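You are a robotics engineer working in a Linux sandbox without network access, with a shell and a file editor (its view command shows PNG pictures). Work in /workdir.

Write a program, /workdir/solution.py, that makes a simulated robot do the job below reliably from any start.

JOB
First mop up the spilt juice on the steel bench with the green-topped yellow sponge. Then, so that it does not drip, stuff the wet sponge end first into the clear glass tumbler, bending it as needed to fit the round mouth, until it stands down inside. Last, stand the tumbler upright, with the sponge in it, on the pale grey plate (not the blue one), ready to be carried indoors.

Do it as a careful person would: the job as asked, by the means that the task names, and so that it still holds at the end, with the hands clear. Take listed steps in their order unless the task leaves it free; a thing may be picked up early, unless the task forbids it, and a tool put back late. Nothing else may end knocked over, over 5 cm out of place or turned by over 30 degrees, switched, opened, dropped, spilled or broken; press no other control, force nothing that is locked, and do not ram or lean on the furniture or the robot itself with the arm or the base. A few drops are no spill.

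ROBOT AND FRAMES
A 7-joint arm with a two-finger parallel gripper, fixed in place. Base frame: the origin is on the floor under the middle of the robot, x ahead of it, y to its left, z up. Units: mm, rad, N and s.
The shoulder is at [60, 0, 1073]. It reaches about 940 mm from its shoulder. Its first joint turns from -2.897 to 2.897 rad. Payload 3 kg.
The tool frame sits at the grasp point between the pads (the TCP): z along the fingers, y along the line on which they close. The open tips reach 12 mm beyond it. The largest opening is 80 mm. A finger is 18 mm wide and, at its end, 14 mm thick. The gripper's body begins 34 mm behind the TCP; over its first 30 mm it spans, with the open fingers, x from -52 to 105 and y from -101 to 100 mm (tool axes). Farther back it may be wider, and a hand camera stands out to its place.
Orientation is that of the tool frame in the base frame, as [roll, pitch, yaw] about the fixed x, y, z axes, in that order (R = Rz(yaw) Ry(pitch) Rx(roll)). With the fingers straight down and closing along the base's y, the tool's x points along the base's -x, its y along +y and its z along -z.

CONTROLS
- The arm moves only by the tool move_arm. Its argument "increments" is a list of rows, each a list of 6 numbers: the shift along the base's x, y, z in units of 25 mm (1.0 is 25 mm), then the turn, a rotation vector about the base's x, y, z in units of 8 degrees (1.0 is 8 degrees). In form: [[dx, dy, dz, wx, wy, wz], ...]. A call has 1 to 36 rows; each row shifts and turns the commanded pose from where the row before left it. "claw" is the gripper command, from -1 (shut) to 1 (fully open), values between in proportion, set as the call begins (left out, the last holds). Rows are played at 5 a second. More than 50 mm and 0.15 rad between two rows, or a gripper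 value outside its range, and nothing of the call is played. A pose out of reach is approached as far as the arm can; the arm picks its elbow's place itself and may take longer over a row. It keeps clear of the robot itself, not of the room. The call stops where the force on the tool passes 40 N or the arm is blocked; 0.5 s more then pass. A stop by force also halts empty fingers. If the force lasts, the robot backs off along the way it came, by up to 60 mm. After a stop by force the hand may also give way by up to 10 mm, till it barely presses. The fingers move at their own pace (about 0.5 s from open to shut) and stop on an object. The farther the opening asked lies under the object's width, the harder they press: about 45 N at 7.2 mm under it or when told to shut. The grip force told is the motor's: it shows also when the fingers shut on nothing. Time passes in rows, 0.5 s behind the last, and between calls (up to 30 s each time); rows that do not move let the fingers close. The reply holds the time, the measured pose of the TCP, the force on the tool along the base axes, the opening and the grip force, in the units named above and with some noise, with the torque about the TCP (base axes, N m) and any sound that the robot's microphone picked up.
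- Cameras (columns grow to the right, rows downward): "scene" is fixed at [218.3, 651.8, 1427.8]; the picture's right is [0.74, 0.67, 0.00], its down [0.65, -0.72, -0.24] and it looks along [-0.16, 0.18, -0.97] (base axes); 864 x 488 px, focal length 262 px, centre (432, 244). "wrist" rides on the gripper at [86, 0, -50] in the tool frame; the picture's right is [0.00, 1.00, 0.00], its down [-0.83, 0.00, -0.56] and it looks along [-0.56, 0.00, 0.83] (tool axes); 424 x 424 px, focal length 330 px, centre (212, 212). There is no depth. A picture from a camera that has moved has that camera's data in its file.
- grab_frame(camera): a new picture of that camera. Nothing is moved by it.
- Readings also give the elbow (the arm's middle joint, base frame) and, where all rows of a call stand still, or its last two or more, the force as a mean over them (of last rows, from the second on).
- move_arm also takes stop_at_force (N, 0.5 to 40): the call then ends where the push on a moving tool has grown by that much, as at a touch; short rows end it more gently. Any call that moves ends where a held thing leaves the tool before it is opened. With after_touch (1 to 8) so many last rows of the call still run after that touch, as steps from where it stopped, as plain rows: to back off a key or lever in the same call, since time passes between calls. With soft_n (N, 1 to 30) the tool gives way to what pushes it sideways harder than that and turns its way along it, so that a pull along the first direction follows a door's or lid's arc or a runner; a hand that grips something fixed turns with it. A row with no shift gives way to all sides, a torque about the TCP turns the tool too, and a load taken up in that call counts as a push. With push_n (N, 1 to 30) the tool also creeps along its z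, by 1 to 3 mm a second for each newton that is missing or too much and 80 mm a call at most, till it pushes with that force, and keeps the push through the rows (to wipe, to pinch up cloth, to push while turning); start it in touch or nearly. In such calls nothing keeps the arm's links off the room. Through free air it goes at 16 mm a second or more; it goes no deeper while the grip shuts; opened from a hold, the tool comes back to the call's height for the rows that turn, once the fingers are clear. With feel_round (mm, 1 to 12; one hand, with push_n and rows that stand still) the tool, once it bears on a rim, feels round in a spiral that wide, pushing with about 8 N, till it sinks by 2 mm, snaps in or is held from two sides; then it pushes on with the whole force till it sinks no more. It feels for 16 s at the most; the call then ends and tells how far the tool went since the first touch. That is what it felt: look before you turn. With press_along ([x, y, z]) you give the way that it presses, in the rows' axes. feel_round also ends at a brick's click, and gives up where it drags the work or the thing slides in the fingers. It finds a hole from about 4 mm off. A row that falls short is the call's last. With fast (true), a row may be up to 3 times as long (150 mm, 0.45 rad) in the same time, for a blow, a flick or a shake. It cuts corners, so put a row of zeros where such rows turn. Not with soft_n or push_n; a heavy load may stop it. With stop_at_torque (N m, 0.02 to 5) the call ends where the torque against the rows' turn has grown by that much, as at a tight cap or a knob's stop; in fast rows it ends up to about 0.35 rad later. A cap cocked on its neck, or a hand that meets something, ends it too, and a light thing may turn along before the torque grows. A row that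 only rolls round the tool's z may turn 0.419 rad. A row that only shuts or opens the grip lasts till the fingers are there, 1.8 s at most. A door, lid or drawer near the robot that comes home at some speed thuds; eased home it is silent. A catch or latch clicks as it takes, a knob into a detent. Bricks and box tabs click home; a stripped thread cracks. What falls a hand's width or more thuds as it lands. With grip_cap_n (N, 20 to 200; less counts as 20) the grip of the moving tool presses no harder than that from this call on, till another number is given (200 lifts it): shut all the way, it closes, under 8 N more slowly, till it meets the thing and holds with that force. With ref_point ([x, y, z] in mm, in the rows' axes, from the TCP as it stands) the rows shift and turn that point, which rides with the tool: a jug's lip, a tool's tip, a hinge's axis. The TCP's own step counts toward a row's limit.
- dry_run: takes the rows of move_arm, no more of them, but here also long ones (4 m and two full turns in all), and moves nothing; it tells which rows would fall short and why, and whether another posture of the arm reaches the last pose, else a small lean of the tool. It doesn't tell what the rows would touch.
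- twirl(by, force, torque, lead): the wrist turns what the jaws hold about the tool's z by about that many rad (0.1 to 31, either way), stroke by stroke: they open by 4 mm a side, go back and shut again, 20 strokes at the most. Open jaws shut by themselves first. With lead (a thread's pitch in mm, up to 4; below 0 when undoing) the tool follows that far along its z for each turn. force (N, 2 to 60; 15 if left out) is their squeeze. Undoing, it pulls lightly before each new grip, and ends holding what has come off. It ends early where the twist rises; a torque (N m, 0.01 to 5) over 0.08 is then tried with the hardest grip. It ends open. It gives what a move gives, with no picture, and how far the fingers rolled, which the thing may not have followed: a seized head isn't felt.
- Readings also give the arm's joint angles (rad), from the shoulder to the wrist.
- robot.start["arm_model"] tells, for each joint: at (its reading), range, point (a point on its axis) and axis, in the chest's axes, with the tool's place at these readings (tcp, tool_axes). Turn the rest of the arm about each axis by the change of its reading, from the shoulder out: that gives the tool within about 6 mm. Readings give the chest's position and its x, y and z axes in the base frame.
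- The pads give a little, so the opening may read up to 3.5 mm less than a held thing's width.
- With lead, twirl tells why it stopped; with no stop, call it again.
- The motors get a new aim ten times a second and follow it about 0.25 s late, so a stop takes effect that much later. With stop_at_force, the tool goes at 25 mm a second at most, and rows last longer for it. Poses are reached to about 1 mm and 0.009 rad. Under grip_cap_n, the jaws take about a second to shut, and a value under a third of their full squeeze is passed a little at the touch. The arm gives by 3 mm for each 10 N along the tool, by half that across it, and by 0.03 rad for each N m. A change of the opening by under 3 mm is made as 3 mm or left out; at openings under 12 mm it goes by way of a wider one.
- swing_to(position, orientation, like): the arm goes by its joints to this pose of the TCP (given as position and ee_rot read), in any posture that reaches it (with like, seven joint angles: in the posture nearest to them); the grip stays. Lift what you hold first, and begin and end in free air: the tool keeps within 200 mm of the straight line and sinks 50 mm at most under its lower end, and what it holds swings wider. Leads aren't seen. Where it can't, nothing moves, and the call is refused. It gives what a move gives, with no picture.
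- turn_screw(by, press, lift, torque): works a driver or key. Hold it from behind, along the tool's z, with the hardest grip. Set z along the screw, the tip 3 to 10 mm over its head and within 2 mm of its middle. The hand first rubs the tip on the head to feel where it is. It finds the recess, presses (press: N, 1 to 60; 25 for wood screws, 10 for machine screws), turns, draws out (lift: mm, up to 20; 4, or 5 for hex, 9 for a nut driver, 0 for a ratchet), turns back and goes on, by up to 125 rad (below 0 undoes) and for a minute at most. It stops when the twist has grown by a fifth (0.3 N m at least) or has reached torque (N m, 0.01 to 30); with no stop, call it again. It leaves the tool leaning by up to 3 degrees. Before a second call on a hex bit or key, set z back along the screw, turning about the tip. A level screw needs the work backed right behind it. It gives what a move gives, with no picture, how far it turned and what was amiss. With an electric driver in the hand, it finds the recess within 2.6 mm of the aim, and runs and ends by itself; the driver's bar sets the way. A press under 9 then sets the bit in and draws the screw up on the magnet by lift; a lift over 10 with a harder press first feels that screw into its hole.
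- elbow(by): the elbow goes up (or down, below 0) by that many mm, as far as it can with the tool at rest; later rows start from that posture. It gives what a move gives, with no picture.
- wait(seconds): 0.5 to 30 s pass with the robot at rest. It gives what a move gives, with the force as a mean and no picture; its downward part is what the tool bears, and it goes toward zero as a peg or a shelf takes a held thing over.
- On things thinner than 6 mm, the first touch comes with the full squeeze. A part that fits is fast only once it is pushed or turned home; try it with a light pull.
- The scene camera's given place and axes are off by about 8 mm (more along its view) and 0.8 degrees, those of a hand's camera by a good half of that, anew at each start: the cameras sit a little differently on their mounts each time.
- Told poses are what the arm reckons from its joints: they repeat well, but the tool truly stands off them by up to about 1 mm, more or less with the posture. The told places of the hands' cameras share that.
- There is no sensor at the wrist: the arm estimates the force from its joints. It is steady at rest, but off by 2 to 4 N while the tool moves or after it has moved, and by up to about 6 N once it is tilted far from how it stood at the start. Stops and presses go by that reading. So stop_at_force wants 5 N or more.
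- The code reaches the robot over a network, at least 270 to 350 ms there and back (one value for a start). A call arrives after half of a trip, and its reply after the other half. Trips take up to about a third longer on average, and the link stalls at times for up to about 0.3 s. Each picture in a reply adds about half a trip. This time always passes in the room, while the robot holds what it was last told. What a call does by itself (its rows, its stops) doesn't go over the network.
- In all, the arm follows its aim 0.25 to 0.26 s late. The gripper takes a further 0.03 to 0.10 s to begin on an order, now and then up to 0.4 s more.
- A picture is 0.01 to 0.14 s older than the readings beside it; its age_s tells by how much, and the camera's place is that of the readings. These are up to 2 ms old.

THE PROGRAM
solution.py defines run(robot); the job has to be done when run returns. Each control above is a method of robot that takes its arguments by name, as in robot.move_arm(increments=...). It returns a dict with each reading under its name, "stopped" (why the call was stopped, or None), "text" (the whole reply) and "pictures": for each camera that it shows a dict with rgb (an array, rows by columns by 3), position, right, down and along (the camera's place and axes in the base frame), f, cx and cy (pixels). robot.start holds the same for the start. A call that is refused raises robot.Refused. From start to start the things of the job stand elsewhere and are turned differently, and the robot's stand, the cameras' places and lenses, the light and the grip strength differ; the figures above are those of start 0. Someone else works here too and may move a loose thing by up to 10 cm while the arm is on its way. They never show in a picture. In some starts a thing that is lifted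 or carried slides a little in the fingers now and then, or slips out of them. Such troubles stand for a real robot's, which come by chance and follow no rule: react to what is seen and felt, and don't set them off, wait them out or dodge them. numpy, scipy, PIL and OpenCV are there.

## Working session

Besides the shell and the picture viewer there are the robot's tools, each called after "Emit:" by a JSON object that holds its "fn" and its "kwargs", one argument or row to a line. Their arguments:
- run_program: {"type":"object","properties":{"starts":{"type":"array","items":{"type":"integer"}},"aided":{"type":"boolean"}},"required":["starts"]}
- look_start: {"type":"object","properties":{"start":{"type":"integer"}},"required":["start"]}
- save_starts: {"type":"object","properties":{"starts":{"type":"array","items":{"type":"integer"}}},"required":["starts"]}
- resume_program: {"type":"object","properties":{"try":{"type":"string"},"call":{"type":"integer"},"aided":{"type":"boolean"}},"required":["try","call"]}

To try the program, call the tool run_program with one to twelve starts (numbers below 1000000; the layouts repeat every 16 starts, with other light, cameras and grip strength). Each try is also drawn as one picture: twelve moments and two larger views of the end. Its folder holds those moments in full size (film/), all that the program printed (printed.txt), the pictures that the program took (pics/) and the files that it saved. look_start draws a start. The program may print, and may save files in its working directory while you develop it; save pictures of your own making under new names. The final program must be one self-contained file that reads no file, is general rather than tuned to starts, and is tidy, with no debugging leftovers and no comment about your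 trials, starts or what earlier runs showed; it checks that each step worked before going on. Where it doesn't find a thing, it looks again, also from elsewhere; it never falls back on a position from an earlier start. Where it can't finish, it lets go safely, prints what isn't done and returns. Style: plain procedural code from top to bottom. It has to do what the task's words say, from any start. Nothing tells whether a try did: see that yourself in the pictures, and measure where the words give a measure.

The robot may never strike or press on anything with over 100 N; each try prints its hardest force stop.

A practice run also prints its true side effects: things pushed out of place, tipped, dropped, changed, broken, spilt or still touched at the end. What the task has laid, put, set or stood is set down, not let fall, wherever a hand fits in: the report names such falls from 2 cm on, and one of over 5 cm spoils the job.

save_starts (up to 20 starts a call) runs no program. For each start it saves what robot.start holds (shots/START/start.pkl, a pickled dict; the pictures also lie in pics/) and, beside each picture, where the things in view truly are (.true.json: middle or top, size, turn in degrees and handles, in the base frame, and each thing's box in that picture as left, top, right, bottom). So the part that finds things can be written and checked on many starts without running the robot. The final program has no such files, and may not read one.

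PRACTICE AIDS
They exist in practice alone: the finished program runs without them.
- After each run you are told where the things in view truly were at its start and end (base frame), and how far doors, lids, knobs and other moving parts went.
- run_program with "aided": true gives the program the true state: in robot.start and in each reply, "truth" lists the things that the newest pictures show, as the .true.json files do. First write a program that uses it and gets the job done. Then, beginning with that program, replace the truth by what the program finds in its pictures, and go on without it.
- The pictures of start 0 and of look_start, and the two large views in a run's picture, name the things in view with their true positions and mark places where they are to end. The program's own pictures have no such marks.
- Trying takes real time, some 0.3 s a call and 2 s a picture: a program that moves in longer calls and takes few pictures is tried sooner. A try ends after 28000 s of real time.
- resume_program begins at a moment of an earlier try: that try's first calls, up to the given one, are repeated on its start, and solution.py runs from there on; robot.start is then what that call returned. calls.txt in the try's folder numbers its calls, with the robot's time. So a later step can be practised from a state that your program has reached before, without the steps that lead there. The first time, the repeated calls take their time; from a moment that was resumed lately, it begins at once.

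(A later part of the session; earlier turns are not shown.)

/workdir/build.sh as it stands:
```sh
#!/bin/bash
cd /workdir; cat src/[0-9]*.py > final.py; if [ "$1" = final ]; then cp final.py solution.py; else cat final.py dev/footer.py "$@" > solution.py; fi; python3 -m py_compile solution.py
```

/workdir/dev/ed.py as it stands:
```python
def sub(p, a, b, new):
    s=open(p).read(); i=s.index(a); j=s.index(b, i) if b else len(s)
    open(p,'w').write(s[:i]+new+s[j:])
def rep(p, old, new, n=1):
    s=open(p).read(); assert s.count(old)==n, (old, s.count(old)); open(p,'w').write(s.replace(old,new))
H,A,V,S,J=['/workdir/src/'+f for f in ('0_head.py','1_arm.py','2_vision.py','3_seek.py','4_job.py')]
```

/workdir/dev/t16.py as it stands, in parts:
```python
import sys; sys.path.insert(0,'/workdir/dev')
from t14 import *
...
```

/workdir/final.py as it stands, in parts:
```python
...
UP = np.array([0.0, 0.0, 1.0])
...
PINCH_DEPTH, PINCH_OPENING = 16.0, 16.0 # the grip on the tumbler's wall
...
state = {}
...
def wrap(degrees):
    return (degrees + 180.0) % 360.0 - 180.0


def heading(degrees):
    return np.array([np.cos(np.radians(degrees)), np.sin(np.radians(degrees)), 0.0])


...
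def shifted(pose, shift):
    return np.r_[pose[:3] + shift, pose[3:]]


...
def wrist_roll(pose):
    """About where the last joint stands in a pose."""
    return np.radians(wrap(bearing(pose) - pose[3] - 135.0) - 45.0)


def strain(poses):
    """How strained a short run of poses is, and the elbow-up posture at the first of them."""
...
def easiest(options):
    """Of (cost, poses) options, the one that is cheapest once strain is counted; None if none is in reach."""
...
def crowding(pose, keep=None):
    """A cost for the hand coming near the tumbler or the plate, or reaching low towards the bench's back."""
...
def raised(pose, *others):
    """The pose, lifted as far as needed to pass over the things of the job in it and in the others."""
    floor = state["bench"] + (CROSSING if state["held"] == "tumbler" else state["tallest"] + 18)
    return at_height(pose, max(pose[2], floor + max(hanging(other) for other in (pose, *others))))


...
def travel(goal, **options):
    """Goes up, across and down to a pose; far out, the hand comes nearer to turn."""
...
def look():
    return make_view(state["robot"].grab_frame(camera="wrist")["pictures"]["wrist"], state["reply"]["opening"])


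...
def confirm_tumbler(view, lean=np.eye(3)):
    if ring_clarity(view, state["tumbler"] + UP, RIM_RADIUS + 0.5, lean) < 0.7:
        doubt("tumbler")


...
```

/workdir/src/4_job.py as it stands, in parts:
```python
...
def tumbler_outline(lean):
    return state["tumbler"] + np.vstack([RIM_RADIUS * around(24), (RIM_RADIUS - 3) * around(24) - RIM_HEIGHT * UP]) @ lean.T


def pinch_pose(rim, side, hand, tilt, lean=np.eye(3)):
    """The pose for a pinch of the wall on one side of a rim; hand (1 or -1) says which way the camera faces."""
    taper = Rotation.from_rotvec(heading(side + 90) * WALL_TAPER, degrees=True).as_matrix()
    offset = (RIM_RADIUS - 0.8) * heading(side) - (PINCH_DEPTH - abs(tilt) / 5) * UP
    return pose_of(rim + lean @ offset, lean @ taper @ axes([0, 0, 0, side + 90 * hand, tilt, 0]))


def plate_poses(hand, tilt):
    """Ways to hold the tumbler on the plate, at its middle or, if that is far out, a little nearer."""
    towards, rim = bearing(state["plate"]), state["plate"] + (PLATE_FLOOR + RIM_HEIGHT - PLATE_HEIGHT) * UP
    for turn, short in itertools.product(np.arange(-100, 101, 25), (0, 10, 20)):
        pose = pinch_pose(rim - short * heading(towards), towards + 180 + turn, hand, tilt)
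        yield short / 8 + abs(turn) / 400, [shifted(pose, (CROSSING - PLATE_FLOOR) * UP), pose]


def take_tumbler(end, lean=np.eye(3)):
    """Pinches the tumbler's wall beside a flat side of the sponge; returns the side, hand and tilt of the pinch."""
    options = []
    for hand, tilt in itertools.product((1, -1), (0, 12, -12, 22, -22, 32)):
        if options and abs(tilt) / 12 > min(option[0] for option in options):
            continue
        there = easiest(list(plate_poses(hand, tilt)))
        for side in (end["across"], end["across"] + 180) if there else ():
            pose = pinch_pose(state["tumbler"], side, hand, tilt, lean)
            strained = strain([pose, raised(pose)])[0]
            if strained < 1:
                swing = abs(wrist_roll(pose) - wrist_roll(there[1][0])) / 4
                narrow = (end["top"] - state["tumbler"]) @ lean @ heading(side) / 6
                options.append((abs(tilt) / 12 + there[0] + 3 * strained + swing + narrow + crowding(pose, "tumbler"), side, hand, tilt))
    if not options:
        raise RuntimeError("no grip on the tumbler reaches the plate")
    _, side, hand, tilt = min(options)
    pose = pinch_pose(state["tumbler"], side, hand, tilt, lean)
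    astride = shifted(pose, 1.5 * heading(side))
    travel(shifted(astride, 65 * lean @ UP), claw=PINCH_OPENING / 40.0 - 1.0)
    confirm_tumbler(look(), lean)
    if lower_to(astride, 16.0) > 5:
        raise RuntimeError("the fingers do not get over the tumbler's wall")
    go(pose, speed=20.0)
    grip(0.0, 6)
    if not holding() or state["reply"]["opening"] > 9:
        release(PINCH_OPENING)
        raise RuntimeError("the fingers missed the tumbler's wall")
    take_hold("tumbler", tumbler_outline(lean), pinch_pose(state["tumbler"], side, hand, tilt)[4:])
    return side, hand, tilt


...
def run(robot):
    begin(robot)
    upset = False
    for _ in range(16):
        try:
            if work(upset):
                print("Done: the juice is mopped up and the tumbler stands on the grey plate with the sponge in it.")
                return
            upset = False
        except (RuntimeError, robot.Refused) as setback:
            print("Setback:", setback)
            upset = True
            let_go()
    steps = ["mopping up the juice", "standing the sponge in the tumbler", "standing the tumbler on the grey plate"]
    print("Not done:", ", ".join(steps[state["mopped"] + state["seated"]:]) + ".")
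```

```bash
cd /workdir && awk '/FAULT/{f=1} f' runs/023_start88/log.txt | head -60 | sed -E 's/ser\[[^]]*\]//; s/spo\[[^]]*\]//' | cut -c1-250
```

```text
 FAULT drop tumbler
 c72 move_arm n=5 t=194.4 [95.0, 703.8, 991.9] az-1 tl-0 F [2.0, 0.1, -0.3] op 11.8 gf 0.0 q [1.1, 0.6, 0.5, 1.5, -0.3, 1.1, -1.4]   
 c73 move_arm n=1 t=195.4 [94.9, 703.3, 1017.1] az-1 tl-0 F [2.2, 0.1, -1.7] op 11.8 gf 0.1 q [1.1, 0.6, 0.5, 1.5, -0.3, 1.1, -1.5]   
 c74 move_arm n=4 t=197.3 [94.5, 704.3, 1017.4] az-1 tl-0 F [2.1, -1.8, -1.3] op 0.0 gf 17.9 q [1.1, 0.6, 0.5, 1.5, -0.3, 1.1, -1.5]   
PRINT Setback: the tumbler slipped out of the fingers
> let_go t=197.3 
 c75 move_arm n=3 t=198.7 [95.0, 703.8, 1023.1] az-1 tl-0 F [1.3, 0.2, -3.0] op 0.0 gf 18.3 q [1.1, 0.6, 0.5, 1.5, -0.3, 1.1, -1.5]   
> locate t=198.7 (plate)
 c76 move_arm n=15 t=202.6 [48.5, 776.9, 1200.8] az59 tl27 F [2.7, -1.8, -2.3] op 0.0 gf 18.3 q [1.3, 0.6, 0.6, 1.1, -0.6, 1.2, -2.3]   
 c77 look #25  tum[83.0, 755.0, 921.0] tilt19 
 = find_plate view#25 {centre:[75.9, 820.6, 884.0], score:0.93}
> recover_tumbler t=202.6 
 > locate t=202.6 (sponge)
  c78 move_arm n=7 t=205.3 [64.8, 659.0, 1107.1] az57 tl27 F [1.7, -1.0, -2.3] op 0.0 gf 18.3 q [1.0, 0.2, 0.6, 1.9, -0.5, 0.8, -2.2]   
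  c79 look #26  tum[83.0, 755.0, 921.0] tilt19 
  = find_sponge view#26 {centre:[80.6, 786.1, 906.2], az:177.85, size:[62.5, 30.0, 92.5], score:0.44}
  c80 move_arm n=6 t=207.9 [33.6, 761.2, 1122.5] az28 tl27 F [1.0, 0.0, -1.4] op 0.0 gf 18.1 q [1.4, 0.7, 0.5, 1.1, -0.8, 1.3, -1.7]   
  c81 look #27  tum[83.0, 755.0, 921.0] tilt19 
  = find_sponge view#27 {centre:[82.1, 771.4, 891.2], az:170.94, size:[92.5, 30.0, 62.5], score:0.47}
 c82 move_arm n=36 t=216.7 [61.3, 628.9, 1069.8] az-152 tl-1 F [2.0, -0.8, -1.4] op 0.0 gf 18.0 q [1.3, 0.3, 0.3, 1.8, -0.1, 1.1, 1.1]   
 c83 move_arm n=6 t=218.7 [63.3, 760.6, 1069.4] az-152 tl-1 F [1.5, -0.7, -1.3] op 0.0 gf 17.9 q [1.4, 0.8, 0.3, 0.9, -0.2, 1.4, 1.1]   
 c84 look #28  tum[83.0, 755.0, 921.0] tilt19 
 c85 move_arm n=11 t=222.3 [81.3, 750.5, 1070.1] az-91 tl-1 F [1.1, -2.0, 0.8] op 0.0 gf 18.5 q [1.3, 0.7, 0.4, 1.0, -0.3, 1.4, 0.1]   
 c86 look #29  tum[83.0, 755.0, 921.0] tilt19 
 c87 move_arm n=11 t=225.8 [100.2, 760.5, 1070.0] az-32 tl-1 F [0.3, -2.0, -2.5] op 0.0 gf 17.9 q [1.2, 0.8, 0.6, 0.9, -0.4, 1.5, -0.9]   
 c88 look #30  tum[83.0, 755.0, 921.0] tilt19 
 c89 move_arm n=19 t=231.1 [82.1, 760.3, 1069.8] az88 tl10 F [2.6, -1.1, -1.6] op 0.0 gf 17.8 q [1.0, 0.8, 0.9, 1.2, -0.6, 1.2, -2.9]   
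 c90 look #31  tum[83.0, 755.0, 921.0] tilt19 
 = fit_loose_sponge  ([83.2, 759.3, 934.7], [[-1.0, -0.2, -0.0], [0.1, -0.9, 0.4], [-0.1, 0.3, 0.9]])
 = fit_loose_rim  (1.25, [81.2, 769.3, 964.3], [[-1.0, -0.1, -0.0], [0.1, -0.9, 0.3], [-0.1, 0.3, 1.0]])
 = fit_loose_rim  (0.51, [83.2, 745.0, 901.8], [[-1.0, 0.2, -0.0], [0.1, 0.9, -0.3], [-0.0, -0.3, -1.0]])
 > take_tumbler t=231.1 
  c91 move_arm n=20 t=236.1 [75.4, 750.6, 1047.5] az25 tl-0 F [0.9, 0.8, -0.4] op 16.0 gf 0.0 q [1.4, 1.1, 0.5, 0.4, -0.5, 1.8, -2.0]   clock: 236.1 position: [75.4, 750.6, 1047.5] ee_rot: [2.986, 0.007, 0.445] force: [0.9, 0.8, -0.4] torque: [0.06, 
PRINT Setback: the arm did not get there: out of reach
> let_go t=236.1 
> locate t=236.1 (plate)
 c92 move_arm n=9 t=239.3 [47.6, 774.2, 1201.4] az59 tl27 F [0.3, -0.3, -2.0] op 16.0 gf 0.0 q [1.2, 0.6, 0.6, 1.1, -0.7, 1.2, -2.3]   
 c93 look #32  tum[83.0, 755.0, 921.0] tilt19 
 = find_plate view#32 {centre:[73.4, 823.1, 884.0], score:0.89}
> recover_tumbler t=239.3 
 > locate t=239.3 (sponge)
  c94 move_arm n=7 t=242.1 [34.7, 743.6, 1106.5] az29 tl27 F [1.7, 0.7, -0.3] op 16.0 gf 0.0 q [1.3, 0.6, 0.5, 1.3, -0.8, 1.3, -1.7]   
  c95 look #33  tum[83.0, 755.0, 921.0] tilt19 
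  = find_sponge view#33 {centre:[81.9, 775.5, 891.2], az:171.17, size:[92.5, 30.0, 62.5], score:0.49}
 c96 move_arm n=34 t=250.3 [33.5, 750.0, 1061.6] az-152 tl-13 F [0.0, -0.9, 0.8] op 16.0 gf 0.2 q [1.6, 0.6, 0.2, 1.2, -0.3, 1.2, 1.3]   
 c97 look #34  tum[83.0, 755.0, 921.0] tilt19 
 c98 move_arm n=11 t=253.9 [81.5, 754.9, 1069.7] az-91 tl-1 F [1.4, -1.0, -2.3] op 16.0 gf 0.1 q [1.3, 0.7, 0.4, 1.0, -0.3, 1.4, 0.1]   
 c99 look #35  tum[83.0, 755.0, 921.0] tilt19 
 c100 move_arm n=11 t=257.5 [127.0, 747.9, 1061.4] az-32 tl-13 F [2.6, -1.1, -1.3] op 16.0 gf 0.2 q [1.0, 0.7, 0.6, 1.2, -0.2, 1.2, -1.0]   
 c101 look #36  tum[83.0, 755.0, 921.0] tilt19 
 c102 move_arm n=20 t=262.9 [81.9, 763.8, 1070.9] az88 tl11 F [1.6, -2.1, -1.5] op 16.0 gf 0.1 q [1.0, 0.8, 0.8, 1.2, -0.6, 1.2, -2.9]   
 c103 look #37  tum[83.0, 755.0, 921.0] tilt19 
 = fit_loose_sponge  ([82.7, 759.6, 934.2], [[-1.0, -0.1, -0.0], [0.1, -0.9, 0.4], [-0.1, 0.4, 0.9]])
 = fit_loose_rim  (1.16, [81.1, 769.4, 964.5], [[-1.0, -0.1, -0.0], [0.1, -0.9, 0.3], [-0.1, 0.3, 1.0]])
 = fit_loose_rim  (0.44, [82.4, 746.6, 900.5], [[-1.0, 0.1, 0.1], [0.1, 1.0, -0.2], [-0.1, -0.2, -1.0]])
 > take_tumbler t=262.9 
  c104 move_arm n=20 t=267.9 [76.8, 752.7, 1049.0] az29 tl-1 F [2.1, -1.0, -0.9] op 16.0 gf 0.0 q [1.4, 1.1, 0.5, 0.4, -0.5, 1.8, -2.0]   clock: 267.9 position: [76.8, 752.7, 1049.0] ee_rot: [2.993, 0.009, 0.507] force: [2.1, -1.0, -0.9] torque: [0.0
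PRINT Setback: the arm did not get there: out of reach
> let_go t=267.9 
> locate t=267.9 (plate)
```

```bash
cd /workdir && cat > /tmp/e.py <<'EOF'
import sys; sys.path.insert(0,'/workdir/dev')
from ed import *
sub(J, "def take_tumbler(", "    confirm_tumbler(look(), lean)", '''def take_tumbler(end, lean=np.eye(3)):
    """Pinches the tumbler's wall beside a flat side of the sponge; returns the side, hand and tilt of the pinch."""
    options = []
    for hand, tilt in itertools.product((1, -1), (0, 12, -12, 22, -22, 32)):
        if options and abs(tilt) / 12 > min(option[0] for option in options):
            continue
        there = easiest(list(plate_poses(hand, tilt)))
        for side, righting in itertools.product((end["across"], end["across"] + 180), (0.0, 0.5)) if there else ():
            pose, upright = pinch_pose(state["tumbler"], side, hand, tilt, lean), pinch_pose(state["tumbler"], side, hand, tilt)
            pose[3:] += righting * wrap(upright[3:] - pose[3:])
            strained = strain([pose, raised(shifted(pose, 65 * lean @ UP))])[0]
            if strained < 1:
                swing = abs(wrist_roll(pose) - wrist_roll(there[1][0])) / 4
                narrow = (end["top"] - state["tumbler"]) @ lean @ heading(side) / 6
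                cost = abs(tilt) / 12 + there[0] + 3 * strained + swing + narrow + 4 * righting + crowding(pose, "tumbler")
                options.append((cost, pose, upright, side, hand, tilt))
    if not options:
        raise RuntimeError("no grip on the tumbler reaches the plate")
    _, pose, upright, side, hand, tilt = min(options, key=lambda option: option[0])
    astride = shifted(pose, 1.5 * heading(side))
    travel(shifted(astride, 65 * lean @ UP), claw=PINCH_OPENING / 40.0 - 1.0)
''')
rep(J, '''tumbler_outline(lean), pinch_pose(state["tumbler"], side, hand, tilt)[4:])''', '''tumbler_outline(lean), upright[4:])''')
EOF
python3 /tmp/e.py; cat > dev/f2.py <<'EOF'
FAULTS = {k: [("carry_to_plate", "drop", d)] for k, d in {0: 80, 1: 90, 2: 75, 3: 75, 4: 70, 5: 80, 6: 85, 7: 90, 8: 85, 9: 40, 10: 80, 11: 75, 12: 75, 13: 65, 14: 72, 15: 80}.items()}
EOF
./build.sh dev/fault.py dev/f2.py
```

```text
(no output)
```

Emit:
{"fn": "run_program", "kwargs": {
  "starts": [88,83,92,95,81,90],
  "aided": true
}}

```text
start 88: the program ran to its end; ended at 311 s after 120 calls; force stops 0; side effects: none; picture: runs/024_start88/film.png
truly, at the start (base frame, mm): sponge middle [685.0, 610.0, 876.0]; glass top [355.0, 621.0, 872.0], turned 174.0 degrees; tumbler middle [355.0, 621.0, 906.0], turned 174.0 degrees; serving plate middle [76.0, 821.0, 872.0], turned 169.0 degrees
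truly, at the end (base frame, mm): sponge middle [74.0, 823.0, 926.0]; tumbler middle [74.0, 822.0, 912.0], turned 148.0 degrees; serving plate middle [76.0, 821.0, 872.0], turned 169.0 degrees; smoker box lid middle [430.0, 786.0, 908.0], turned to -0.0 degrees (shut 0.0, open 110.0)
truly, parts that move: smoker box lid turns from 0 (shut) to 110 (open) degrees: -0 at the start, -0 to -0 on the way, -0 at the end; left bench drawer slides from 0 (shut) to 380 (open) mm: 0 at the start, 0 to 0 on the way, 0 at the end
Setback: the tumbler slipped out of the fingers
Done: the juice is mopped up and the tumbler stands on the grey plate with the sponge in it.

start 83: the program ran to its end; ended at 268 s after 105 calls; force stops 0; side effects: none; picture: runs/024_start83/film.png
truly, at the start (base frame, mm): sponge middle [314.0, 533.0, 876.0]; glass top [428.0, 614.0, 872.0], turned 179.0 degrees; tumbler middle [428.0, 614.0, 906.0], turned 179.0 degrees; serving plate middle [77.0, 857.0, 872.0], turned 85.0 degrees
truly, at the end (base frame, mm): sponge middle [79.0, 860.0, 926.0]; tumbler middle [78.0, 860.0, 912.0], turned 108.0 degrees; serving plate middle [77.0, 857.0, 872.0], turned 86.0 degrees; smoker box lid middle [430.0, 786.0, 908.0], turned to -0.0 degrees (shut 0.0, open 110.0)
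truly, parts that move: smoker box lid turns from 0 (shut) to 110 (open) degrees: -0 at the start, -0 to -0 on the way, -0 at the end; left bench drawer slides from 0 (shut) to 380 (open) mm: 0 at the start, 0 to 0 on the way, 0 at the end
Setback: the tumbler slipped out of the fingers
Done: the juice is mopped up and the tumbler stands on the grey plate with the sponge in it.

start 92: the program ran to its end; ended at 264 s after 107 calls; force stops 0; side effects: none; picture: runs/024_start92/film.png
truly, at the start (base frame, mm): sponge middle [405.0, 483.0, 876.0]; glass top [348.0, 664.0, 872.0], turned 173.0 degrees; tumbler middle [348.0, 664.0, 906.0], turned 173.0 degrees; serving plate middle [51.0, 851.0, 872.0], turned -178.0 degrees
truly, at the end (base frame, mm): sponge middle [52.0, 855.0, 926.0]; glass top [52.0, 855.0, 878.0], turned -167.0 degrees; tumbler middle [52.0, 855.0, 912.0], turned -167.0 degrees; serving plate middle [51.0, 851.0, 872.0], turned -178.0 degrees; water jug middle [60.0, 1140.0, 965.0], turned -40.0 degrees; hickory chunk middle [315.0, 990.0, 898.0], turned 90.0 degrees
truly, parts that move: smoker box lid turns from 0 (shut) to 110 (open) degrees: -0 at the start, -0 to -0 on the way, -0 at the end; left bench drawer slides from 0 (shut) to 380 (open) mm: 0 at the start, 0 to 0 on the way, 0 at the end
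Setback: the tumbler slipped out of the fingers
Done: the juice is mopped up and the tumbler stands on the grey plate with the sponge in it.

start 95: the program ran to its end; ended at 294 s after 121 calls; force stops 0; side effects: none; picture: runs/024_start95/film.png
truly, at the start (base frame, mm): sponge middle [577.0, 598.0, 876.0]; glass top [327.0, 608.0, 872.0], turned 69.0 degrees; tumbler middle [327.0, 608.0, 906.0], turned 69.0 degrees; serving plate middle [59.0, 815.0, 872.0], turned 106.0 degrees
truly, at the end (base frame, mm): sponge middle [59.0, 817.0, 925.0]; glass top [59.0, 817.0, 878.0], turned 36.0 degrees; tumbler middle [59.0, 817.0, 912.0], turned 36.0 degrees; serving plate middle [59.0, 815.0, 872.0], turned 106.0 degrees
truly, parts that move: smoker box lid turns from 0 (shut) to 110 (open) degrees: -0 at the start, -0 to -0 on the way, -0 at the end; left bench drawer slides from 0 (shut) to 380 (open) mm: 0 at the start, 0 to 0 on the way, 0 at the end
Setback: the tumbler slipped out of the fingers
Done: the juice is mopped up and the tumbler stands on the grey plate with the sponge in it.

start 81: the program ran to its end; ended at 253 s after 105 calls; force stops 0; side effects: none; picture: runs/024_start81/film.png
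truly, at the start (base frame, mm): sponge middle [564.0, 498.0, 876.0]; glass top [450.0, 626.0, 872.0], turned -25.0 degrees; tumbler middle [450.0, 626.0, 906.0], turned -25.0 degrees; serving plate middle [147.0, 737.0, 872.0], turned -178.0 degrees
truly, at the end (base frame, mm): sponge middle [147.0, 736.0, 926.0]; glass top [147.0, 735.0, 878.0], turned -47.0 degrees; tumbler middle [147.0, 735.0, 912.0], turned -47.0 degrees; serving plate middle [147.0, 737.0, 872.0], turned -178.0 degrees
truly, parts that move: smoker box lid turns from 0 (shut) to 110 (open) degrees: -0 at the start, -0 to -0 on the way, -0 at the end; left bench drawer slides from 0 (shut) to 380 (open) mm: 0 at the start, 0 to 0 on the way, 0 at the end; right bench drawer slides from 0 (shut) to 380 (open) mm: 0 at the start, 0 to 0 on the way, 0 at the end
Setback: the tumbler slipped out of the fingers
Done: the juice is mopped up and the tumbler stands on the grey plate with the sponge in it.

start 90: the program ran to its end; ended at 303 s after 118 calls; force stops 0; side effects: none; picture: runs/024_start90/film.png
truly, at the start (base frame, mm): sponge middle [568.0, 588.0, 876.0]; glass top [370.0, 604.0, 872.0], turned 165.0 degrees; tumbler middle [370.0, 604.0, 906.0], turned 165.0 degrees; serving plate middle [78.0, 775.0, 872.0], turned -91.0 degrees
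truly, at the end (base frame, mm): sponge middle [74.0, 783.0, 926.0]; tumbler middle [75.0, 782.0, 912.0], turned 127.0 degrees; serving plate middle [78.0, 775.0, 872.0], turned -91.0 degrees
truly, parts that move: smoker box lid turns from 0 (shut) to 110 (open) degrees: -0 at the start, -0 to -0 on the way, -0 at the end; left bench drawer slides from 0 (shut) to 380 (open) mm: 0 at the start, 0 to 0 on the way, 0 at the end
Setback: the tumbler slipped out of the fingers
Done: the juice is mopped up and the tumbler stands on the grey plate with the sponge in it.
```

```bash
cd /workdir && ./build.sh && cat dev/sm.py
```

```text
import sys,glob,re,pickle,numpy as np
# usage: sm.py runnumber  -> summary per start
for d in sorted(glob.glob('/workdir/runs/%03d_*'%int(sys.argv[1])),key=lambda d:int(d.split('start')[1])):
    L=open(d+'/log.txt').read().split('\n'); s=int(d.split('start')[1])
    cl=[l.split()[-1] for l in L if 'ring_clarity' in l]
    tp=[re.search(r'top:\[[^,]*,[^,]*, ([^\]]*)',l).group(1) for l in L if 'sponge_in_tumbler' in l and 'top' in l]
    jl=[l.split('juice_left')[1].strip() for l in L if 'juice_left' in l]
    t=[re.search(r't=([\d.]+)',l).group(1) for l in L if 't=' in l and 'move_arm' in l][-1]
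    print('%s (L%d) t=%s clar %s top %s juice %s'%(d.split('/')[-1],s%16,t,' '.join(cl),' '.join(tp),' '.join(jl)))
    print('    hand',' '.join('%.0f/%.0f/%.0f'%tuple(float(re.search(k+r':([-\d.]+)',l).group(1)) for k in ('reach','skew','droop')) if 'reach' in l else 'None' for l in L if '= sponge_in_hand' in l),'| short',' '.join(l.split()[-1] for l in L if '= lower_to' in l and abs(float(l.split()[-1]))>2.5))
    prev={}
    for n,l in enumerate(L,1):
        if 'FAULT' in l or '> topple' in l or 'PRINT' in l and 'Done:' not in l or 'Error' in l: print('    %d %s'%(n,l.strip()[:140]))
        m=re.search(r'\]  ?(\S.*)$',l.split(' q ')[-1]) if 'move_arm' in l else None
        if m and m.group(1).strip() and not ('n=4' in l and 'left the tool' in l) and 'as much as was asked' not in l: print('    %d %s | %s'%(n,l.split(' az')[0].strip(),m.group(1)[:110]))
        if ' look #' in l:
            for k in ('tum','ser'):
                m=re.search(k+r'(\[[^\]]*\])',l)
                if m:
                    p=np.array(eval(m.group(1)))
                    if k in prev and np.linalg.norm(p-prev[k])>5 and p[2]<910 and prev[k][2]<910: print('    %d MOVED %s %s -> %s'%(n,k,prev[k],p))
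                    prev[k]=p
            m=re.search(r'spo(\[[^\]]*\])',l)
            if m:
                p=np.array(eval(m.group(1)))
                if 'spo' in prev and np.linalg.norm(p-prev['spo'])>5: print('    %d MOVED spo %s -> %s'%(n,prev['spo'],p))
                prev['spo']=p
        if 'move_arm' in l and float(re.search(r'gf (\S+)',l).group(1))>1.5 or '> seat' in l or 'ring_clarity' in l: prev.pop('spo',None)
```

Emit:
{"fn": "run_program", "kwargs": {
  "starts": [103,104,105,106,107,108,109,110,111,112,113,114]
}}

```text
start 103: the program ran to its end; ended at 193 s after 81 calls; force stops 0; side effects: none; picture: runs/025_start103/film.png
truly, at the start (base frame, mm): sponge middle [404.0, 573.0, 876.0]; glass top [282.0, 518.0, 872.0], turned -130.0 degrees; tumbler middle [282.0, 518.0, 906.0], turned -130.0 degrees; serving plate middle [45.0, 747.0, 872.0], turned -93.0 degrees
truly, at the end (base frame, mm): sponge middle [43.0, 753.0, 926.0]; tumbler middle [43.0, 752.0, 912.0], turned -153.0 degrees; serving plate middle [45.0, 747.0, 872.0], turned -93.0 degrees
truly, parts that move: smoker box lid turns from 0 (shut) to 110 (open) degrees: -0 at the start, -0 to -0 on the way, -0 at the end; left bench drawer slides from 0 (shut) to 380 (open) mm: 0 at the start, 0 to 0 on the way, 0 at the end
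Done: the juice is mopped up and the tumbler stands on the grey plate with the sponge in it.

start 104: the program ran to its end; ended at 212 s after 82 calls; force stops 0; side effects: none; picture: runs/025_start104/film.png
truly, at the start (base frame, mm): sponge middle [685.0, 610.0, 876.0]; glass top [355.0, 621.0, 872.0], turned 174.0 degrees; tumbler middle [355.0, 621.0, 906.0], turned 174.0 degrees; serving plate middle [76.0, 821.0, 872.0], turned 169.0 degrees
truly, at the end (base frame, mm): sponge middle [72.0, 825.0, 926.0]; glass top [72.0, 825.0, 878.0], turned 144.0 degrees; tumbler middle [72.0, 825.0, 912.0], turned 144.0 degrees; serving plate middle [76.0, 821.0, 872.0], turned 169.0 degrees
truly, parts that move: smoker box lid turns from 0 (shut) to 110 (open) degrees: -0 at the start, -0 to -0 on the way, -0 at the end; left bench drawer slides from 0 (shut) to 380 (open) mm: 0 at the start, 0 to 0 on the way, 0 at the end; right bench drawer slides from 0 (shut) to 380 (open) mm: 0 at the start, 0 to 0 on the way, 0 at the end
Done: the juice is mopped up and the tumbler stands on the grey plate with the sponge in it.

start 105: the program ran to its end; ended at 209 s after 82 calls; force stops 0; side effects: none; picture: runs/025_start105/film.png
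truly, at the start (base frame, mm): sponge middle [392.0, 533.0, 876.0]; glass top [343.0, 665.0, 872.0], turned -148.0 degrees; tumbler middle [343.0, 665.0, 906.0], turned -148.0 degrees; serving plate middle [102.0, 757.0, 872.0], turned -91.0 degrees
truly, at the end (base frame, mm): sponge middle [104.0, 760.0, 926.0]; tumbler middle [103.0, 759.0, 912.0], turned 177.0 degrees; serving plate middle [102.0, 757.0, 872.0], turned -91.0 degrees
truly, parts that move: smoker box lid turns from 0 (shut) to 110 (open) degrees: -0 at the start, -0 to -0 on the way, -0 at the end; left bench drawer slides from 0 (shut) to 380 (open) mm: 0 at the start, 0 to 0 on the way, 0 at the end
Done: the juice is mopped up and the tumbler stands on the grey plate with the sponge in it.

start 106: the program ran to its end; ended at 206 s after 82 calls; force stops 0; side effects: none; picture: runs/025_start106/film.png
truly, at the start (base frame, mm): sponge middle [568.0, 588.0, 876.0]; glass top [370.0, 604.0, 872.0], turned 165.0 degrees; tumbler middle [370.0, 604.0, 906.0], turned 165.0 degrees; serving plate middle [78.0, 775.0, 872.0], turned -91.0 degrees
truly, at the end (base frame, mm): sponge middle [77.0, 776.0, 926.0]; tumbler middle [77.0, 775.0, 912.0], turned 128.0 degrees; serving plate middle [78.0, 775.0, 872.0], turned -91.0 degrees
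truly, parts that move: smoker box lid turns from 0 (shut) to 110 (open) degrees: -0 at the start, -0 to -0 on the way, -0 at the end; left bench drawer slides from 0 (shut) to 380 (open) mm: 0 at the start, 0 to 0 on the way, 0 at the end
Done: the juice is mopped up and the tumbler stands on the grey plate with the sponge in it.

start 107: the program ran to its end; ended at 214 s after 83 calls; force stops 0; side effects: none; picture: runs/025_start107/film.png
truly, at the start (base frame, mm): sponge middle [619.0, 624.0, 876.0]; glass top [462.0, 532.0, 872.0], turned 146.0 degrees; tumbler middle [462.0, 532.0, 906.0], turned 146.0 degrees; serving plate middle [63.0, 835.0, 872.0], turned -169.0 degrees; smoker box lid middle [430.0, 836.0, 908.0], turned to -0.0 degrees (shut 0.0, open 110.0)
truly, at the end (base frame, mm): sponge middle [65.0, 836.0, 926.0]; tumbler middle [65.0, 835.0, 912.0], turned 177.0 degrees; serving plate middle [63.0, 835.0, 872.0], turned -169.0 degrees
truly, parts that move: smoker box lid turns from 0 (shut) to 110 (open) degrees: -0 at the start, -0 to -0 on the way, -0 at the end; left bench drawer slides from 0 (shut) to 380 (open) mm: 0 at the start, 0 to 0 on the way, 0 at the end
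Done: the juice is mopped up and the tumbler stands on the grey plate with the sponge in it.

start 108: the program ran to its end; ended at 211 s after 81 calls; force stops 0; side effects: none; picture: runs/025_start108/film.png
truly, at the start (base frame, mm): sponge middle [405.0, 483.0, 876.0]; tumbler middle [348.0, 664.0, 906.0], turned 173.0 degrees; serving plate middle [51.0, 851.0, 872.0], turned -178.0 degrees
truly, at the end (base frame, mm): sponge middle [50.0, 852.0, 925.0]; tumbler middle [51.0, 852.0, 912.0], turned -84.0 degrees; serving plate middle [51.0, 851.0, 872.0], turned -178.0 degrees; hickory chunk middle [315.0, 990.0, 898.0], turned 90.0 degrees
truly, parts that move: smoker box lid turns from 0 (shut) to 110 (open) degrees: -0 at the start, -0 to -0 on the way, -0 at the end; left bench drawer slides from 0 (shut) to 380 (open) mm: 0 at the start, 0 to 0 on the way, 0 at the end
Done: the juice is mopped up and the tumbler stands on the grey plate with the sponge in it.

start 109: the program ran to its end; ended at 197 s after 82 calls; force stops 0; side effects: none; picture: runs/025_start109/film.png
truly, at the start (base frame, mm): sponge middle [451.0, 536.0, 876.0]; glass top [283.0, 487.0, 872.0], turned 103.0 degrees; tumbler middle [283.0, 487.0, 906.0], turned 103.0 degrees; serving plate middle [30.0, 750.0, 872.0], turned 0.0 degrees
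truly, at the end (base frame, mm): sponge middle [27.0, 749.0, 926.0]; tumbler middle [27.0, 749.0, 912.0], turned 80.0 degrees; serving plate middle [30.0, 750.0, 872.0], turned 0.0 degrees
truly, parts that move: smoker box lid turns from 0 (shut) to 110 (open) degrees: -0 at the start, -0 to -0 on the way, -0 at the end; left bench drawer slides from 0 (shut) to 380 (open) mm: 0 at the start, 0 to 0 on the way, 0 at the end
Done: the juice is mopped up and the tumbler stands on the grey plate with the sponge in it.

start 110: the program ran to its end; ended at 204 s after 81 calls; force stops 0; side effects: none; picture: runs/025_start110/film.png
truly, at the start (base frame, mm): sponge middle [399.0, 517.0, 876.0]; glass top [360.0, 663.0, 872.0], turned 28.0 degrees; tumbler middle [360.0, 663.0, 906.0], turned 28.0 degrees; serving plate middle [39.0, 851.0, 872.0], turned -7.0 degrees
truly, at the end (base frame, mm): sponge middle [40.0, 851.0, 926.0]; tumbler middle [41.0, 851.0, 912.0], turned 51.0 degrees; serving plate middle [39.0, 851.0, 872.0], turned -7.0 degrees; smoker box lid middle [380.0, 786.0, 908.0], turned to -0.0 degrees (shut 0.0, open 110.0); hickory chunk middle [265.0, 990.0, 898.0], turned 90.0 degrees; hickory chunk middle [280.0, 975.0, 878.0], turned 0.0 degrees; wood chunk bowl middle [280.0, 990.0, 894.0], turned 0.0 degrees; hickory chunk middle [295.0, 991.0, 898.0], turned 90.0 degrees; smoker box middle [380.0, 790.0, 883.0], turned 0.0 degrees
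truly, parts that move: smoker box lid turns from 0 (shut) to 110 (open) degrees: -0 at the start, -0 to -0 on the way, -0 at the end; grill cleaner bottle trigger turns from 0 (shut) to 20 (open) degrees: -0 at the start, -0 to -0 on the way, -0 at the end
Done: the juice is mopped up and the tumbler stands on the grey plate with the sponge in it.

start 111: the program ran to its end; ended at 202 s after 82 calls; force stops 0; side effects: none; picture: runs/025_start111/film.png
truly, at the start (base frame, mm): sponge middle [577.0, 598.0, 876.0]; glass top [327.0, 608.0, 872.0], turned 69.0 degrees; tumbler middle [327.0, 608.0, 906.0], turned 69.0 degrees; serving plate middle [59.0, 815.0, 872.0], turned 106.0 degrees
truly, at the end (base frame, mm): sponge middle [60.0, 815.0, 926.0]; tumbler middle [60.0, 815.0, 912.0], turned 36.0 degrees; serving plate middle [59.0, 815.0, 872.0], turned 107.0 degrees
truly, parts that move: smoker box lid turns from 0 (shut) to 110 (open) degrees: -0 at the start, -0 to -0 on the way, -0 at the end; left bench drawer slides from 0 (shut) to 380 (open) mm: 0 at the start, 0 to 0 on the way, 0 at the end
Done: the juice is mopped up and the tumbler stands on the grey plate with the sponge in it.

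start 112: the program ran to its end; ended at 202 s after 81 calls; force stops 0; side effects: none; picture: runs/025_start112/film.png
truly, at the start (base frame, mm): sponge middle [598.0, 578.0, 876.0]; glass top [285.0, 437.0, 872.0], turned -97.0 degrees; tumbler middle [285.0, 437.0, 906.0], turned -97.0 degrees; serving plate middle [8.0, 771.0, 872.0], turned 78.0 degrees
truly, at the end (base frame, mm): sponge middle [6.0, 774.0, 926.0]; tumbler middle [6.0, 773.0, 912.0], turned -124.0 degrees; serving plate middle [8.0, 771.0, 872.0], turned 78.0 degrees
truly, parts that move: smoker box lid turns from 0 (shut) to 110 (open) degrees: -0 at the start, -0 to -0 on the way, -0 at the end; left bench drawer slides from 0 (shut) to 380 (open) mm: 0 at the start, 0 to 0 on the way, 0 at the end
Done: the juice is mopped up and the tumbler stands on the grey plate with the sponge in it.

start 113: the program ran to its end; ended at 211 s after 83 calls; force stops 0; side effects: none; picture: runs/025_start113/film.png
truly, at the start (base frame, mm): sponge middle [564.0, 498.0, 876.0]; glass top [450.0, 626.0, 872.0], turned -25.0 degrees; tumbler middle [450.0, 626.0, 906.0], turned -25.0 degrees; serving plate middle [147.0, 737.0, 872.0], turned -178.0 degrees
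truly, at the end (base frame, mm): sponge middle [147.0, 739.0, 926.0]; tumbler middle [147.0, 738.0, 912.0], turned -53.0 degrees; serving plate middle [147.0, 737.0, 872.0], turned -178.0 degrees
truly, parts that move: smoker box lid turns from 0 (shut) to 110 (open) degrees: -0 at the start, -0 to -0 on the way, -0 at the end; left bench drawer slides from 0 (shut) to 380 (open) mm: 0 at the start, 0 to 0 on the way, 0 at the end
Done: the juice is mopped up and the tumbler stands on the grey plate with the sponge in it.

start 114: the program ran to its end; ended at 201 s after 82 calls; force stops 0; side effects: none; picture: runs/025_start114/film.png
truly, at the start (base frame, mm): sponge middle [543.0, 576.0, 876.0]; glass top [393.0, 611.0, 872.0], turned 97.0 degrees; tumbler middle [393.0, 611.0, 906.0], turned 97.0 degrees; serving plate middle [80.0, 700.0, 872.0], turned 0.0 degrees; smoker box lid middle [430.0, 736.0, 908.0], turned to -0.0 degrees (shut 0.0, open 110.0)
truly, at the end (base frame, mm): sponge middle [81.0, 702.0, 926.0]; tumbler middle [81.0, 700.0, 912.0], turned 75.0 degrees; serving plate middle [80.0, 700.0, 872.0], turned 0.0 degrees
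truly, parts that move: smoker box lid turns from 0 (shut) to 110 (open) degrees: -0 at the start, -0 to -0 on the way, -0 at the end
Done: the juice is mopped up and the tumbler stands on the grey plate with the sponge in it.
```

```bash
cd /workdir && python3 dev/sm.py 25
```

```text
025_start103 (L7) t=192.9 clar 0.96 0.90 0.91 0.89 0.95 top 987.8 969.2 977.4 juice []
    hand 79/-1/0 79/-1/3 79/-2/2 | short 3.41
025_start104 (L8) t=211.7 clar 0.92 0.89 0.90 0.87 0.99 top 988.0 969.0 967.9 juice []
    hand 78/-1/0 80/-0/2 79/0/1 | short 3.04
025_start105 (L9) t=208.7 clar 0.89 0.89 0.85 0.91 0.70 top 987.1 967.5 971.6 juice []
    hand 80/-0/0 80/0/1 80/1/-1 | short 3.23
025_start106 (L10) t=205.3 clar 0.92 0.87 0.92 0.89 0.96 top 986.6 967.2 969.3 juice []
    hand 77/-1/0 78/-0/3 77/0/1 | short 8.73
025_start107 (L11) t=213.8 clar 0.95 0.90 0.90 0.89 0.95 top 982.3 962.6 973.4 juice []
    hand 77/0/0 78/1/3 77/2/1 | short 3.78
025_start108 (L12) t=210.7 clar 0.93 0.85 0.87 0.86 0.48 top 988.0 968.2 969.9 juice []
    hand 77/-0/0 78/0/2 78/0/0 | short 2.73
025_start109 (L13) t=197.2 clar 0.95 0.90 0.93 0.91 0.91 top 988.3 968.1 975.8 juice []
    hand 78/-1/0 79/-1/3 79/-2/2 | short 5.96
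025_start110 (L14) t=203.3 clar 0.90 0.91 0.93 0.88 0.97 top 984.4 964.3 971.8 juice []
    hand 79/-1/0 79/-1/2 79/-2/0 | short 3.17
025_start111 (L15) t=201.5 clar 0.95 0.91 0.92 0.89 0.91 top 988.3 968.4 974.7 juice []
    hand 80/-0/0 80/-1/2 80/-1/1 | short 2.95
025_start112 (L0) t=201.6 clar 0.94 0.86 0.89 0.87 0.96 top 988.4 966.5 973.8 juice []
    hand 80/0/0 81/0/2 81/-1/1 | short 3.41
025_start113 (L1) t=211.1 clar 0.94 0.86 0.93 0.89 0.70 top 986.5 961.4 967.0 juice []
    hand 78/-0/0 78/-0/2 78/1/-1 | short 
025_start114 (L2) t=200.5 clar 0.96 0.89 0.93 0.90 0.91 top 987.4 966.2 969.9 juice []
    hand 78/-0/0 79/0/3 79/1/1 | short 8.30
```

View /workdir/runs/025_start108/film.png

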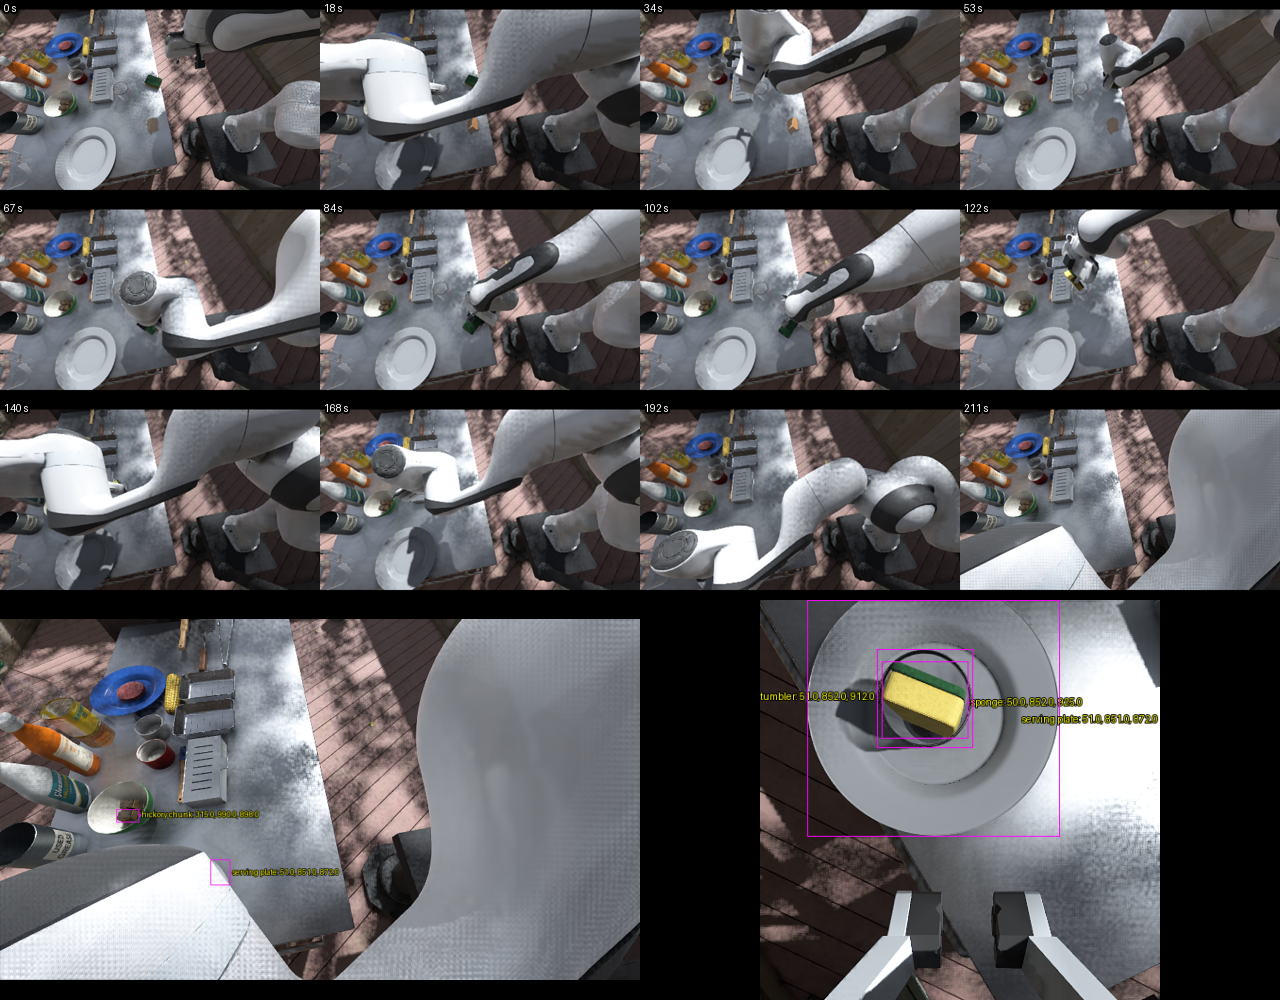

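```bash
cd /workdir && cat > /tmp/e.py <<'EOF'
import sys; sys.path.insert(0,'/workdir/dev')
from ed import *
rep(J, "        except (RuntimeError, robot.Refused) as setback:", "        except (RuntimeError, ValueError, robot.Refused) as setback:")
EOF
python3 /tmp/e.py; cat > dev/f3.py <<'EOF'
FAULTS = {3: [("take_tumbler", "tumbler", [-70, -60])], 8: [("take_tumbler", "tumbler", [20, -15])],
 12: [("carry_to_plate", "plate", [30, -85])], 5: [("carry_to_plate", "plate", [50, -25])], 0: [("seat", "tumbler", [60, 70])],
 14: [("stuff", "tumbler", [-40, -80])], 9: [("carry_to_plate", "plate", [-35, 25])], 7: [("take_sponge", "sponge", [70, -60])]}
EOF
./build.sh dev/fault.py dev/f3.py
```

```text
(no output)
```

Emit:
{"fn": "run_program", "kwargs": {
  "starts": [83,88,92,85,96,94,89,87],
  "aided": true
}}

```text
start 83: the program ran to its end; ended at 249 s after 97 calls; force stops 0; side effects: none; picture: runs/026_start83/film.png
truly, at the start (base frame, mm): sponge middle [314.0, 533.0, 876.0]; glass top [428.0, 614.0, 872.0], turned 179.0 degrees; tumbler middle [428.0, 614.0, 906.0], turned 179.0 degrees; serving plate middle [77.0, 857.0, 872.0], turned 85.0 degrees
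truly, at the end (base frame, mm): sponge middle [80.0, 863.0, 925.0]; tumbler middle [80.0, 863.0, 912.0], turned -77.0 degrees; serving plate middle [77.0, 857.0, 872.0], turned 85.0 degrees; smoker box lid middle [430.0, 786.0, 908.0], turned to -0.0 degrees (shut 0.0, open 110.0)
truly, parts that move: smoker box lid turns from 0 (shut) to 110 (open) degrees: -0 at the start, -0 to -0 on the way, -0 at the end; left bench drawer slides from 0 (shut) to 380 (open) mm: 0 at the start, 0 to 0 on the way, 0 at the end
Setback: the tumbler is not seen where it was
Done: the juice is mopped up and the tumbler stands on the grey plate with the sponge in it.

start 88: the program ran to its end; ended at 245 s after 95 calls; force stops 0; side effects: none; picture: runs/026_start88/film.png
truly, at the start (base frame, mm): sponge middle [685.0, 610.0, 876.0]; glass top [355.0, 621.0, 872.0], turned 174.0 degrees; tumbler middle [355.0, 621.0, 906.0], turned 174.0 degrees; serving plate middle [76.0, 821.0, 872.0], turned 169.0 degrees
truly, at the end (base frame, mm): sponge middle [77.0, 824.0, 926.0]; tumbler middle [77.0, 823.0, 912.0], turned 147.0 degrees; serving plate middle [76.0, 821.0, 872.0], turned 169.0 degrees; smoker box lid middle [430.0, 786.0, 908.0], turned to -0.0 degrees (shut 0.0, open 110.0)
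truly, parts that move: smoker box lid turns from 0 (shut) to 110 (open) degrees: -0 at the start, -0 to -0 on the way, -0 at the end; left bench drawer slides from 0 (shut) to 380 (open) mm: 0 at the start, 0 to 0 on the way, 0 at the end
Setback: the tumbler is not seen where it was
Done: the juice is mopped up and the tumbler stands on the grey plate with the sponge in it.

start 92: the program ran to its end; ended at 290 s after 112 calls; force stops 0; side effects: none; picture: runs/026_start92/film.png
truly, at the start (base frame, mm): sponge middle [405.0, 483.0, 876.0]; glass top [348.0, 664.0, 872.0], turned 173.0 degrees; tumbler middle [348.0, 664.0, 906.0], turned 173.0 degrees; serving plate middle [51.0, 851.0, 872.0], turned -178.0 degrees
truly, at the end (base frame, mm): sponge middle [53.0, 852.0, 925.0]; glass top [53.0, 852.0, 878.0], turned 14.0 degrees; tumbler middle [53.0, 852.0, 912.0], turned 14.0 degrees; serving plate middle [51.0, 851.0, 872.0], turned -178.0 degrees; water jug middle [60.0, 1140.0, 965.0], turned -40.0 degrees; hickory chunk middle [315.0, 990.0, 898.0], turned 90.0 degrees
truly, parts that move: smoker box lid turns from 0 (shut) to 110 (open) degrees: -0 at the start, -0 to -0 on the way, -0 at the end; left bench drawer slides from 0 (shut) to 380 (open) mm: 0 at the start, 0 to 0 on the way, 0 at the end
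Setback: the tumbler did not meet the plate's floor
Done: the juice is mopped up and the tumbler stands on the grey plate with the sponge in it.

start 85: the program ran to its end; ended at 279 s after 109 calls; force stops 0; side effects: none; picture: runs/026_start85/film.png
truly, at the start (base frame, mm): sponge middle [556.0, 620.0, 876.0]; glass top [377.0, 679.0, 872.0], turned 138.0 degrees; tumbler middle [377.0, 679.0, 906.0], turned 138.0 degrees; serving plate middle [80.0, 800.0, 872.0], turned 0.0 degrees
truly, at the end (base frame, mm): sponge middle [82.0, 807.0, 926.0]; glass top [82.0, 806.0, 878.0], turned 102.0 degrees; tumbler middle [82.0, 806.0, 912.0], turned 102.0 degrees; serving plate middle [80.0, 800.0, 872.0], turned 0.0 degrees
truly, parts that move: smoker box lid turns from 0 (shut) to 110 (open) degrees: -0 at the start, -0 to -0 on the way, -0 at the end; left bench drawer slides from 0 (shut) to 380 (open) mm: 0 at the start, 0 to 0 on the way, 0 at the end; right bench drawer slides from 0 (shut) to 380 (open) mm: 0 at the start, 0 to 0 on the way, 0 at the end
Setback: the tumbler did not meet the plate's floor
Done: the juice is mopped up and the tumbler stands on the grey plate with the sponge in it.

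start 96: the program ran to its end; ended at 217 s after 93 calls; force stops 0; side effects: none; picture: runs/026_start96/film.png
truly, at the start (base frame, mm): sponge middle [598.0, 578.0, 876.0]; glass top [285.0, 437.0, 872.0], turned -97.0 degrees; tumbler middle [285.0, 437.0, 906.0], turned -97.0 degrees; serving plate middle [8.0, 771.0, 872.0], turned 78.0 degrees
truly, at the end (base frame, mm): sponge middle [5.0, 770.0, 926.0]; tumbler middle [5.0, 769.0, 912.0], turned -125.0 degrees; serving plate middle [8.0, 771.0, 872.0], turned 78.0 degrees
truly, parts that move: smoker box lid turns from 0 (shut) to 110 (open) degrees: -0 at the start, -0 to -0 on the way, -0 at the end; left bench drawer slides from 0 (shut) to 380 (open) mm: 0 at the start, 0 to 0 on the way, 0 at the end
Setback: the tumbler is not seen where it was
Done: the juice is mopped up and the tumbler stands on the grey plate with the sponge in it.

start 94: the program ran to its end; ended at 256 s after 100 calls; force stops 0; side effects: none; picture: runs/026_start94/film.png
truly, at the start (base frame, mm): sponge middle [399.0, 517.0, 876.0]; glass top [360.0, 663.0, 872.0], turned 28.0 degrees; tumbler middle [360.0, 663.0, 906.0], turned 28.0 degrees; serving plate middle [39.0, 851.0, 872.0], turned -7.0 degrees
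truly, at the end (base frame, mm): sponge middle [39.0, 856.0, 926.0]; tumbler middle [39.0, 856.0, 912.0], turned 138.0 degrees; serving plate middle [39.0, 851.0, 872.0], turned -7.0 degrees; smoker box lid middle [380.0, 786.0, 908.0], turned to -0.0 degrees (shut 0.0, open 110.0)
truly, parts that move: smoker box lid turns from 0 (shut) to 110 (open) degrees: -0 at the start, -0 to -0 on the way, -0 at the end
Setback: the tumbler is not seen where it was
Done: the juice is mopped up and the tumbler stands on the grey plate with the sponge in it.

start 89: the program ran to its end; ended at 273 s after 109 calls; force stops 0; side effects: none; picture: runs/026_start89/film.png
truly, at the start (base frame, mm): sponge middle [392.0, 533.0, 876.0]; glass top [343.0, 665.0, 872.0], turned -148.0 degrees; tumbler middle [343.0, 665.0, 906.0], turned -148.0 degrees; serving plate middle [102.0, 757.0, 872.0], turned -91.0 degrees
truly, at the end (base frame, mm): sponge middle [100.0, 765.0, 926.0]; tumbler middle [100.0, 764.0, 912.0], turned 177.0 degrees; serving plate middle [102.0, 757.0, 872.0], turned -91.0 degrees
truly, parts that move: smoker box lid turns from 0 (shut) to 110 (open) degrees: -0 at the start, -0 to -0 on the way, -0 at the end; left bench drawer slides from 0 (shut) to 380 (open) mm: 0 at the start, 0 to 0 on the way, 0 at the end
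Setback: the tumbler did not meet the plate's floor
Done: the juice is mopped up and the tumbler stands on the grey plate with the sponge in it.

start 87: the program ran to its end; ended at 220 s after 90 calls; force stops 0; side effects: none; picture: runs/026_start87/film.png
truly, at the start (base frame, mm): sponge middle [404.0, 573.0, 876.0]; glass top [282.0, 518.0, 872.0], turned -130.0 degrees; tumbler middle [282.0, 518.0, 906.0], turned -130.0 degrees; serving plate middle [45.0, 747.0, 872.0], turned -93.0 degrees
truly, at the end (base frame, mm): sponge middle [44.0, 749.0, 926.0]; tumbler middle [44.0, 748.0, 912.0], turned -153.0 degrees; serving plate middle [45.0, 747.0, 872.0], turned -93.0 degrees
truly, parts that move: smoker box lid turns from 0 (shut) to 110 (open) degrees: -0 at the start, -0 to -0 on the way, -0 at the end; left bench drawer slides from 0 (shut) to 380 (open) mm: 0 at the start, 0 to 0 on the way, 0 at the end
Setback: the sponge is not seen where it was
Done: the juice is mopped up and the tumbler stands on the grey plate with the sponge in it.
```

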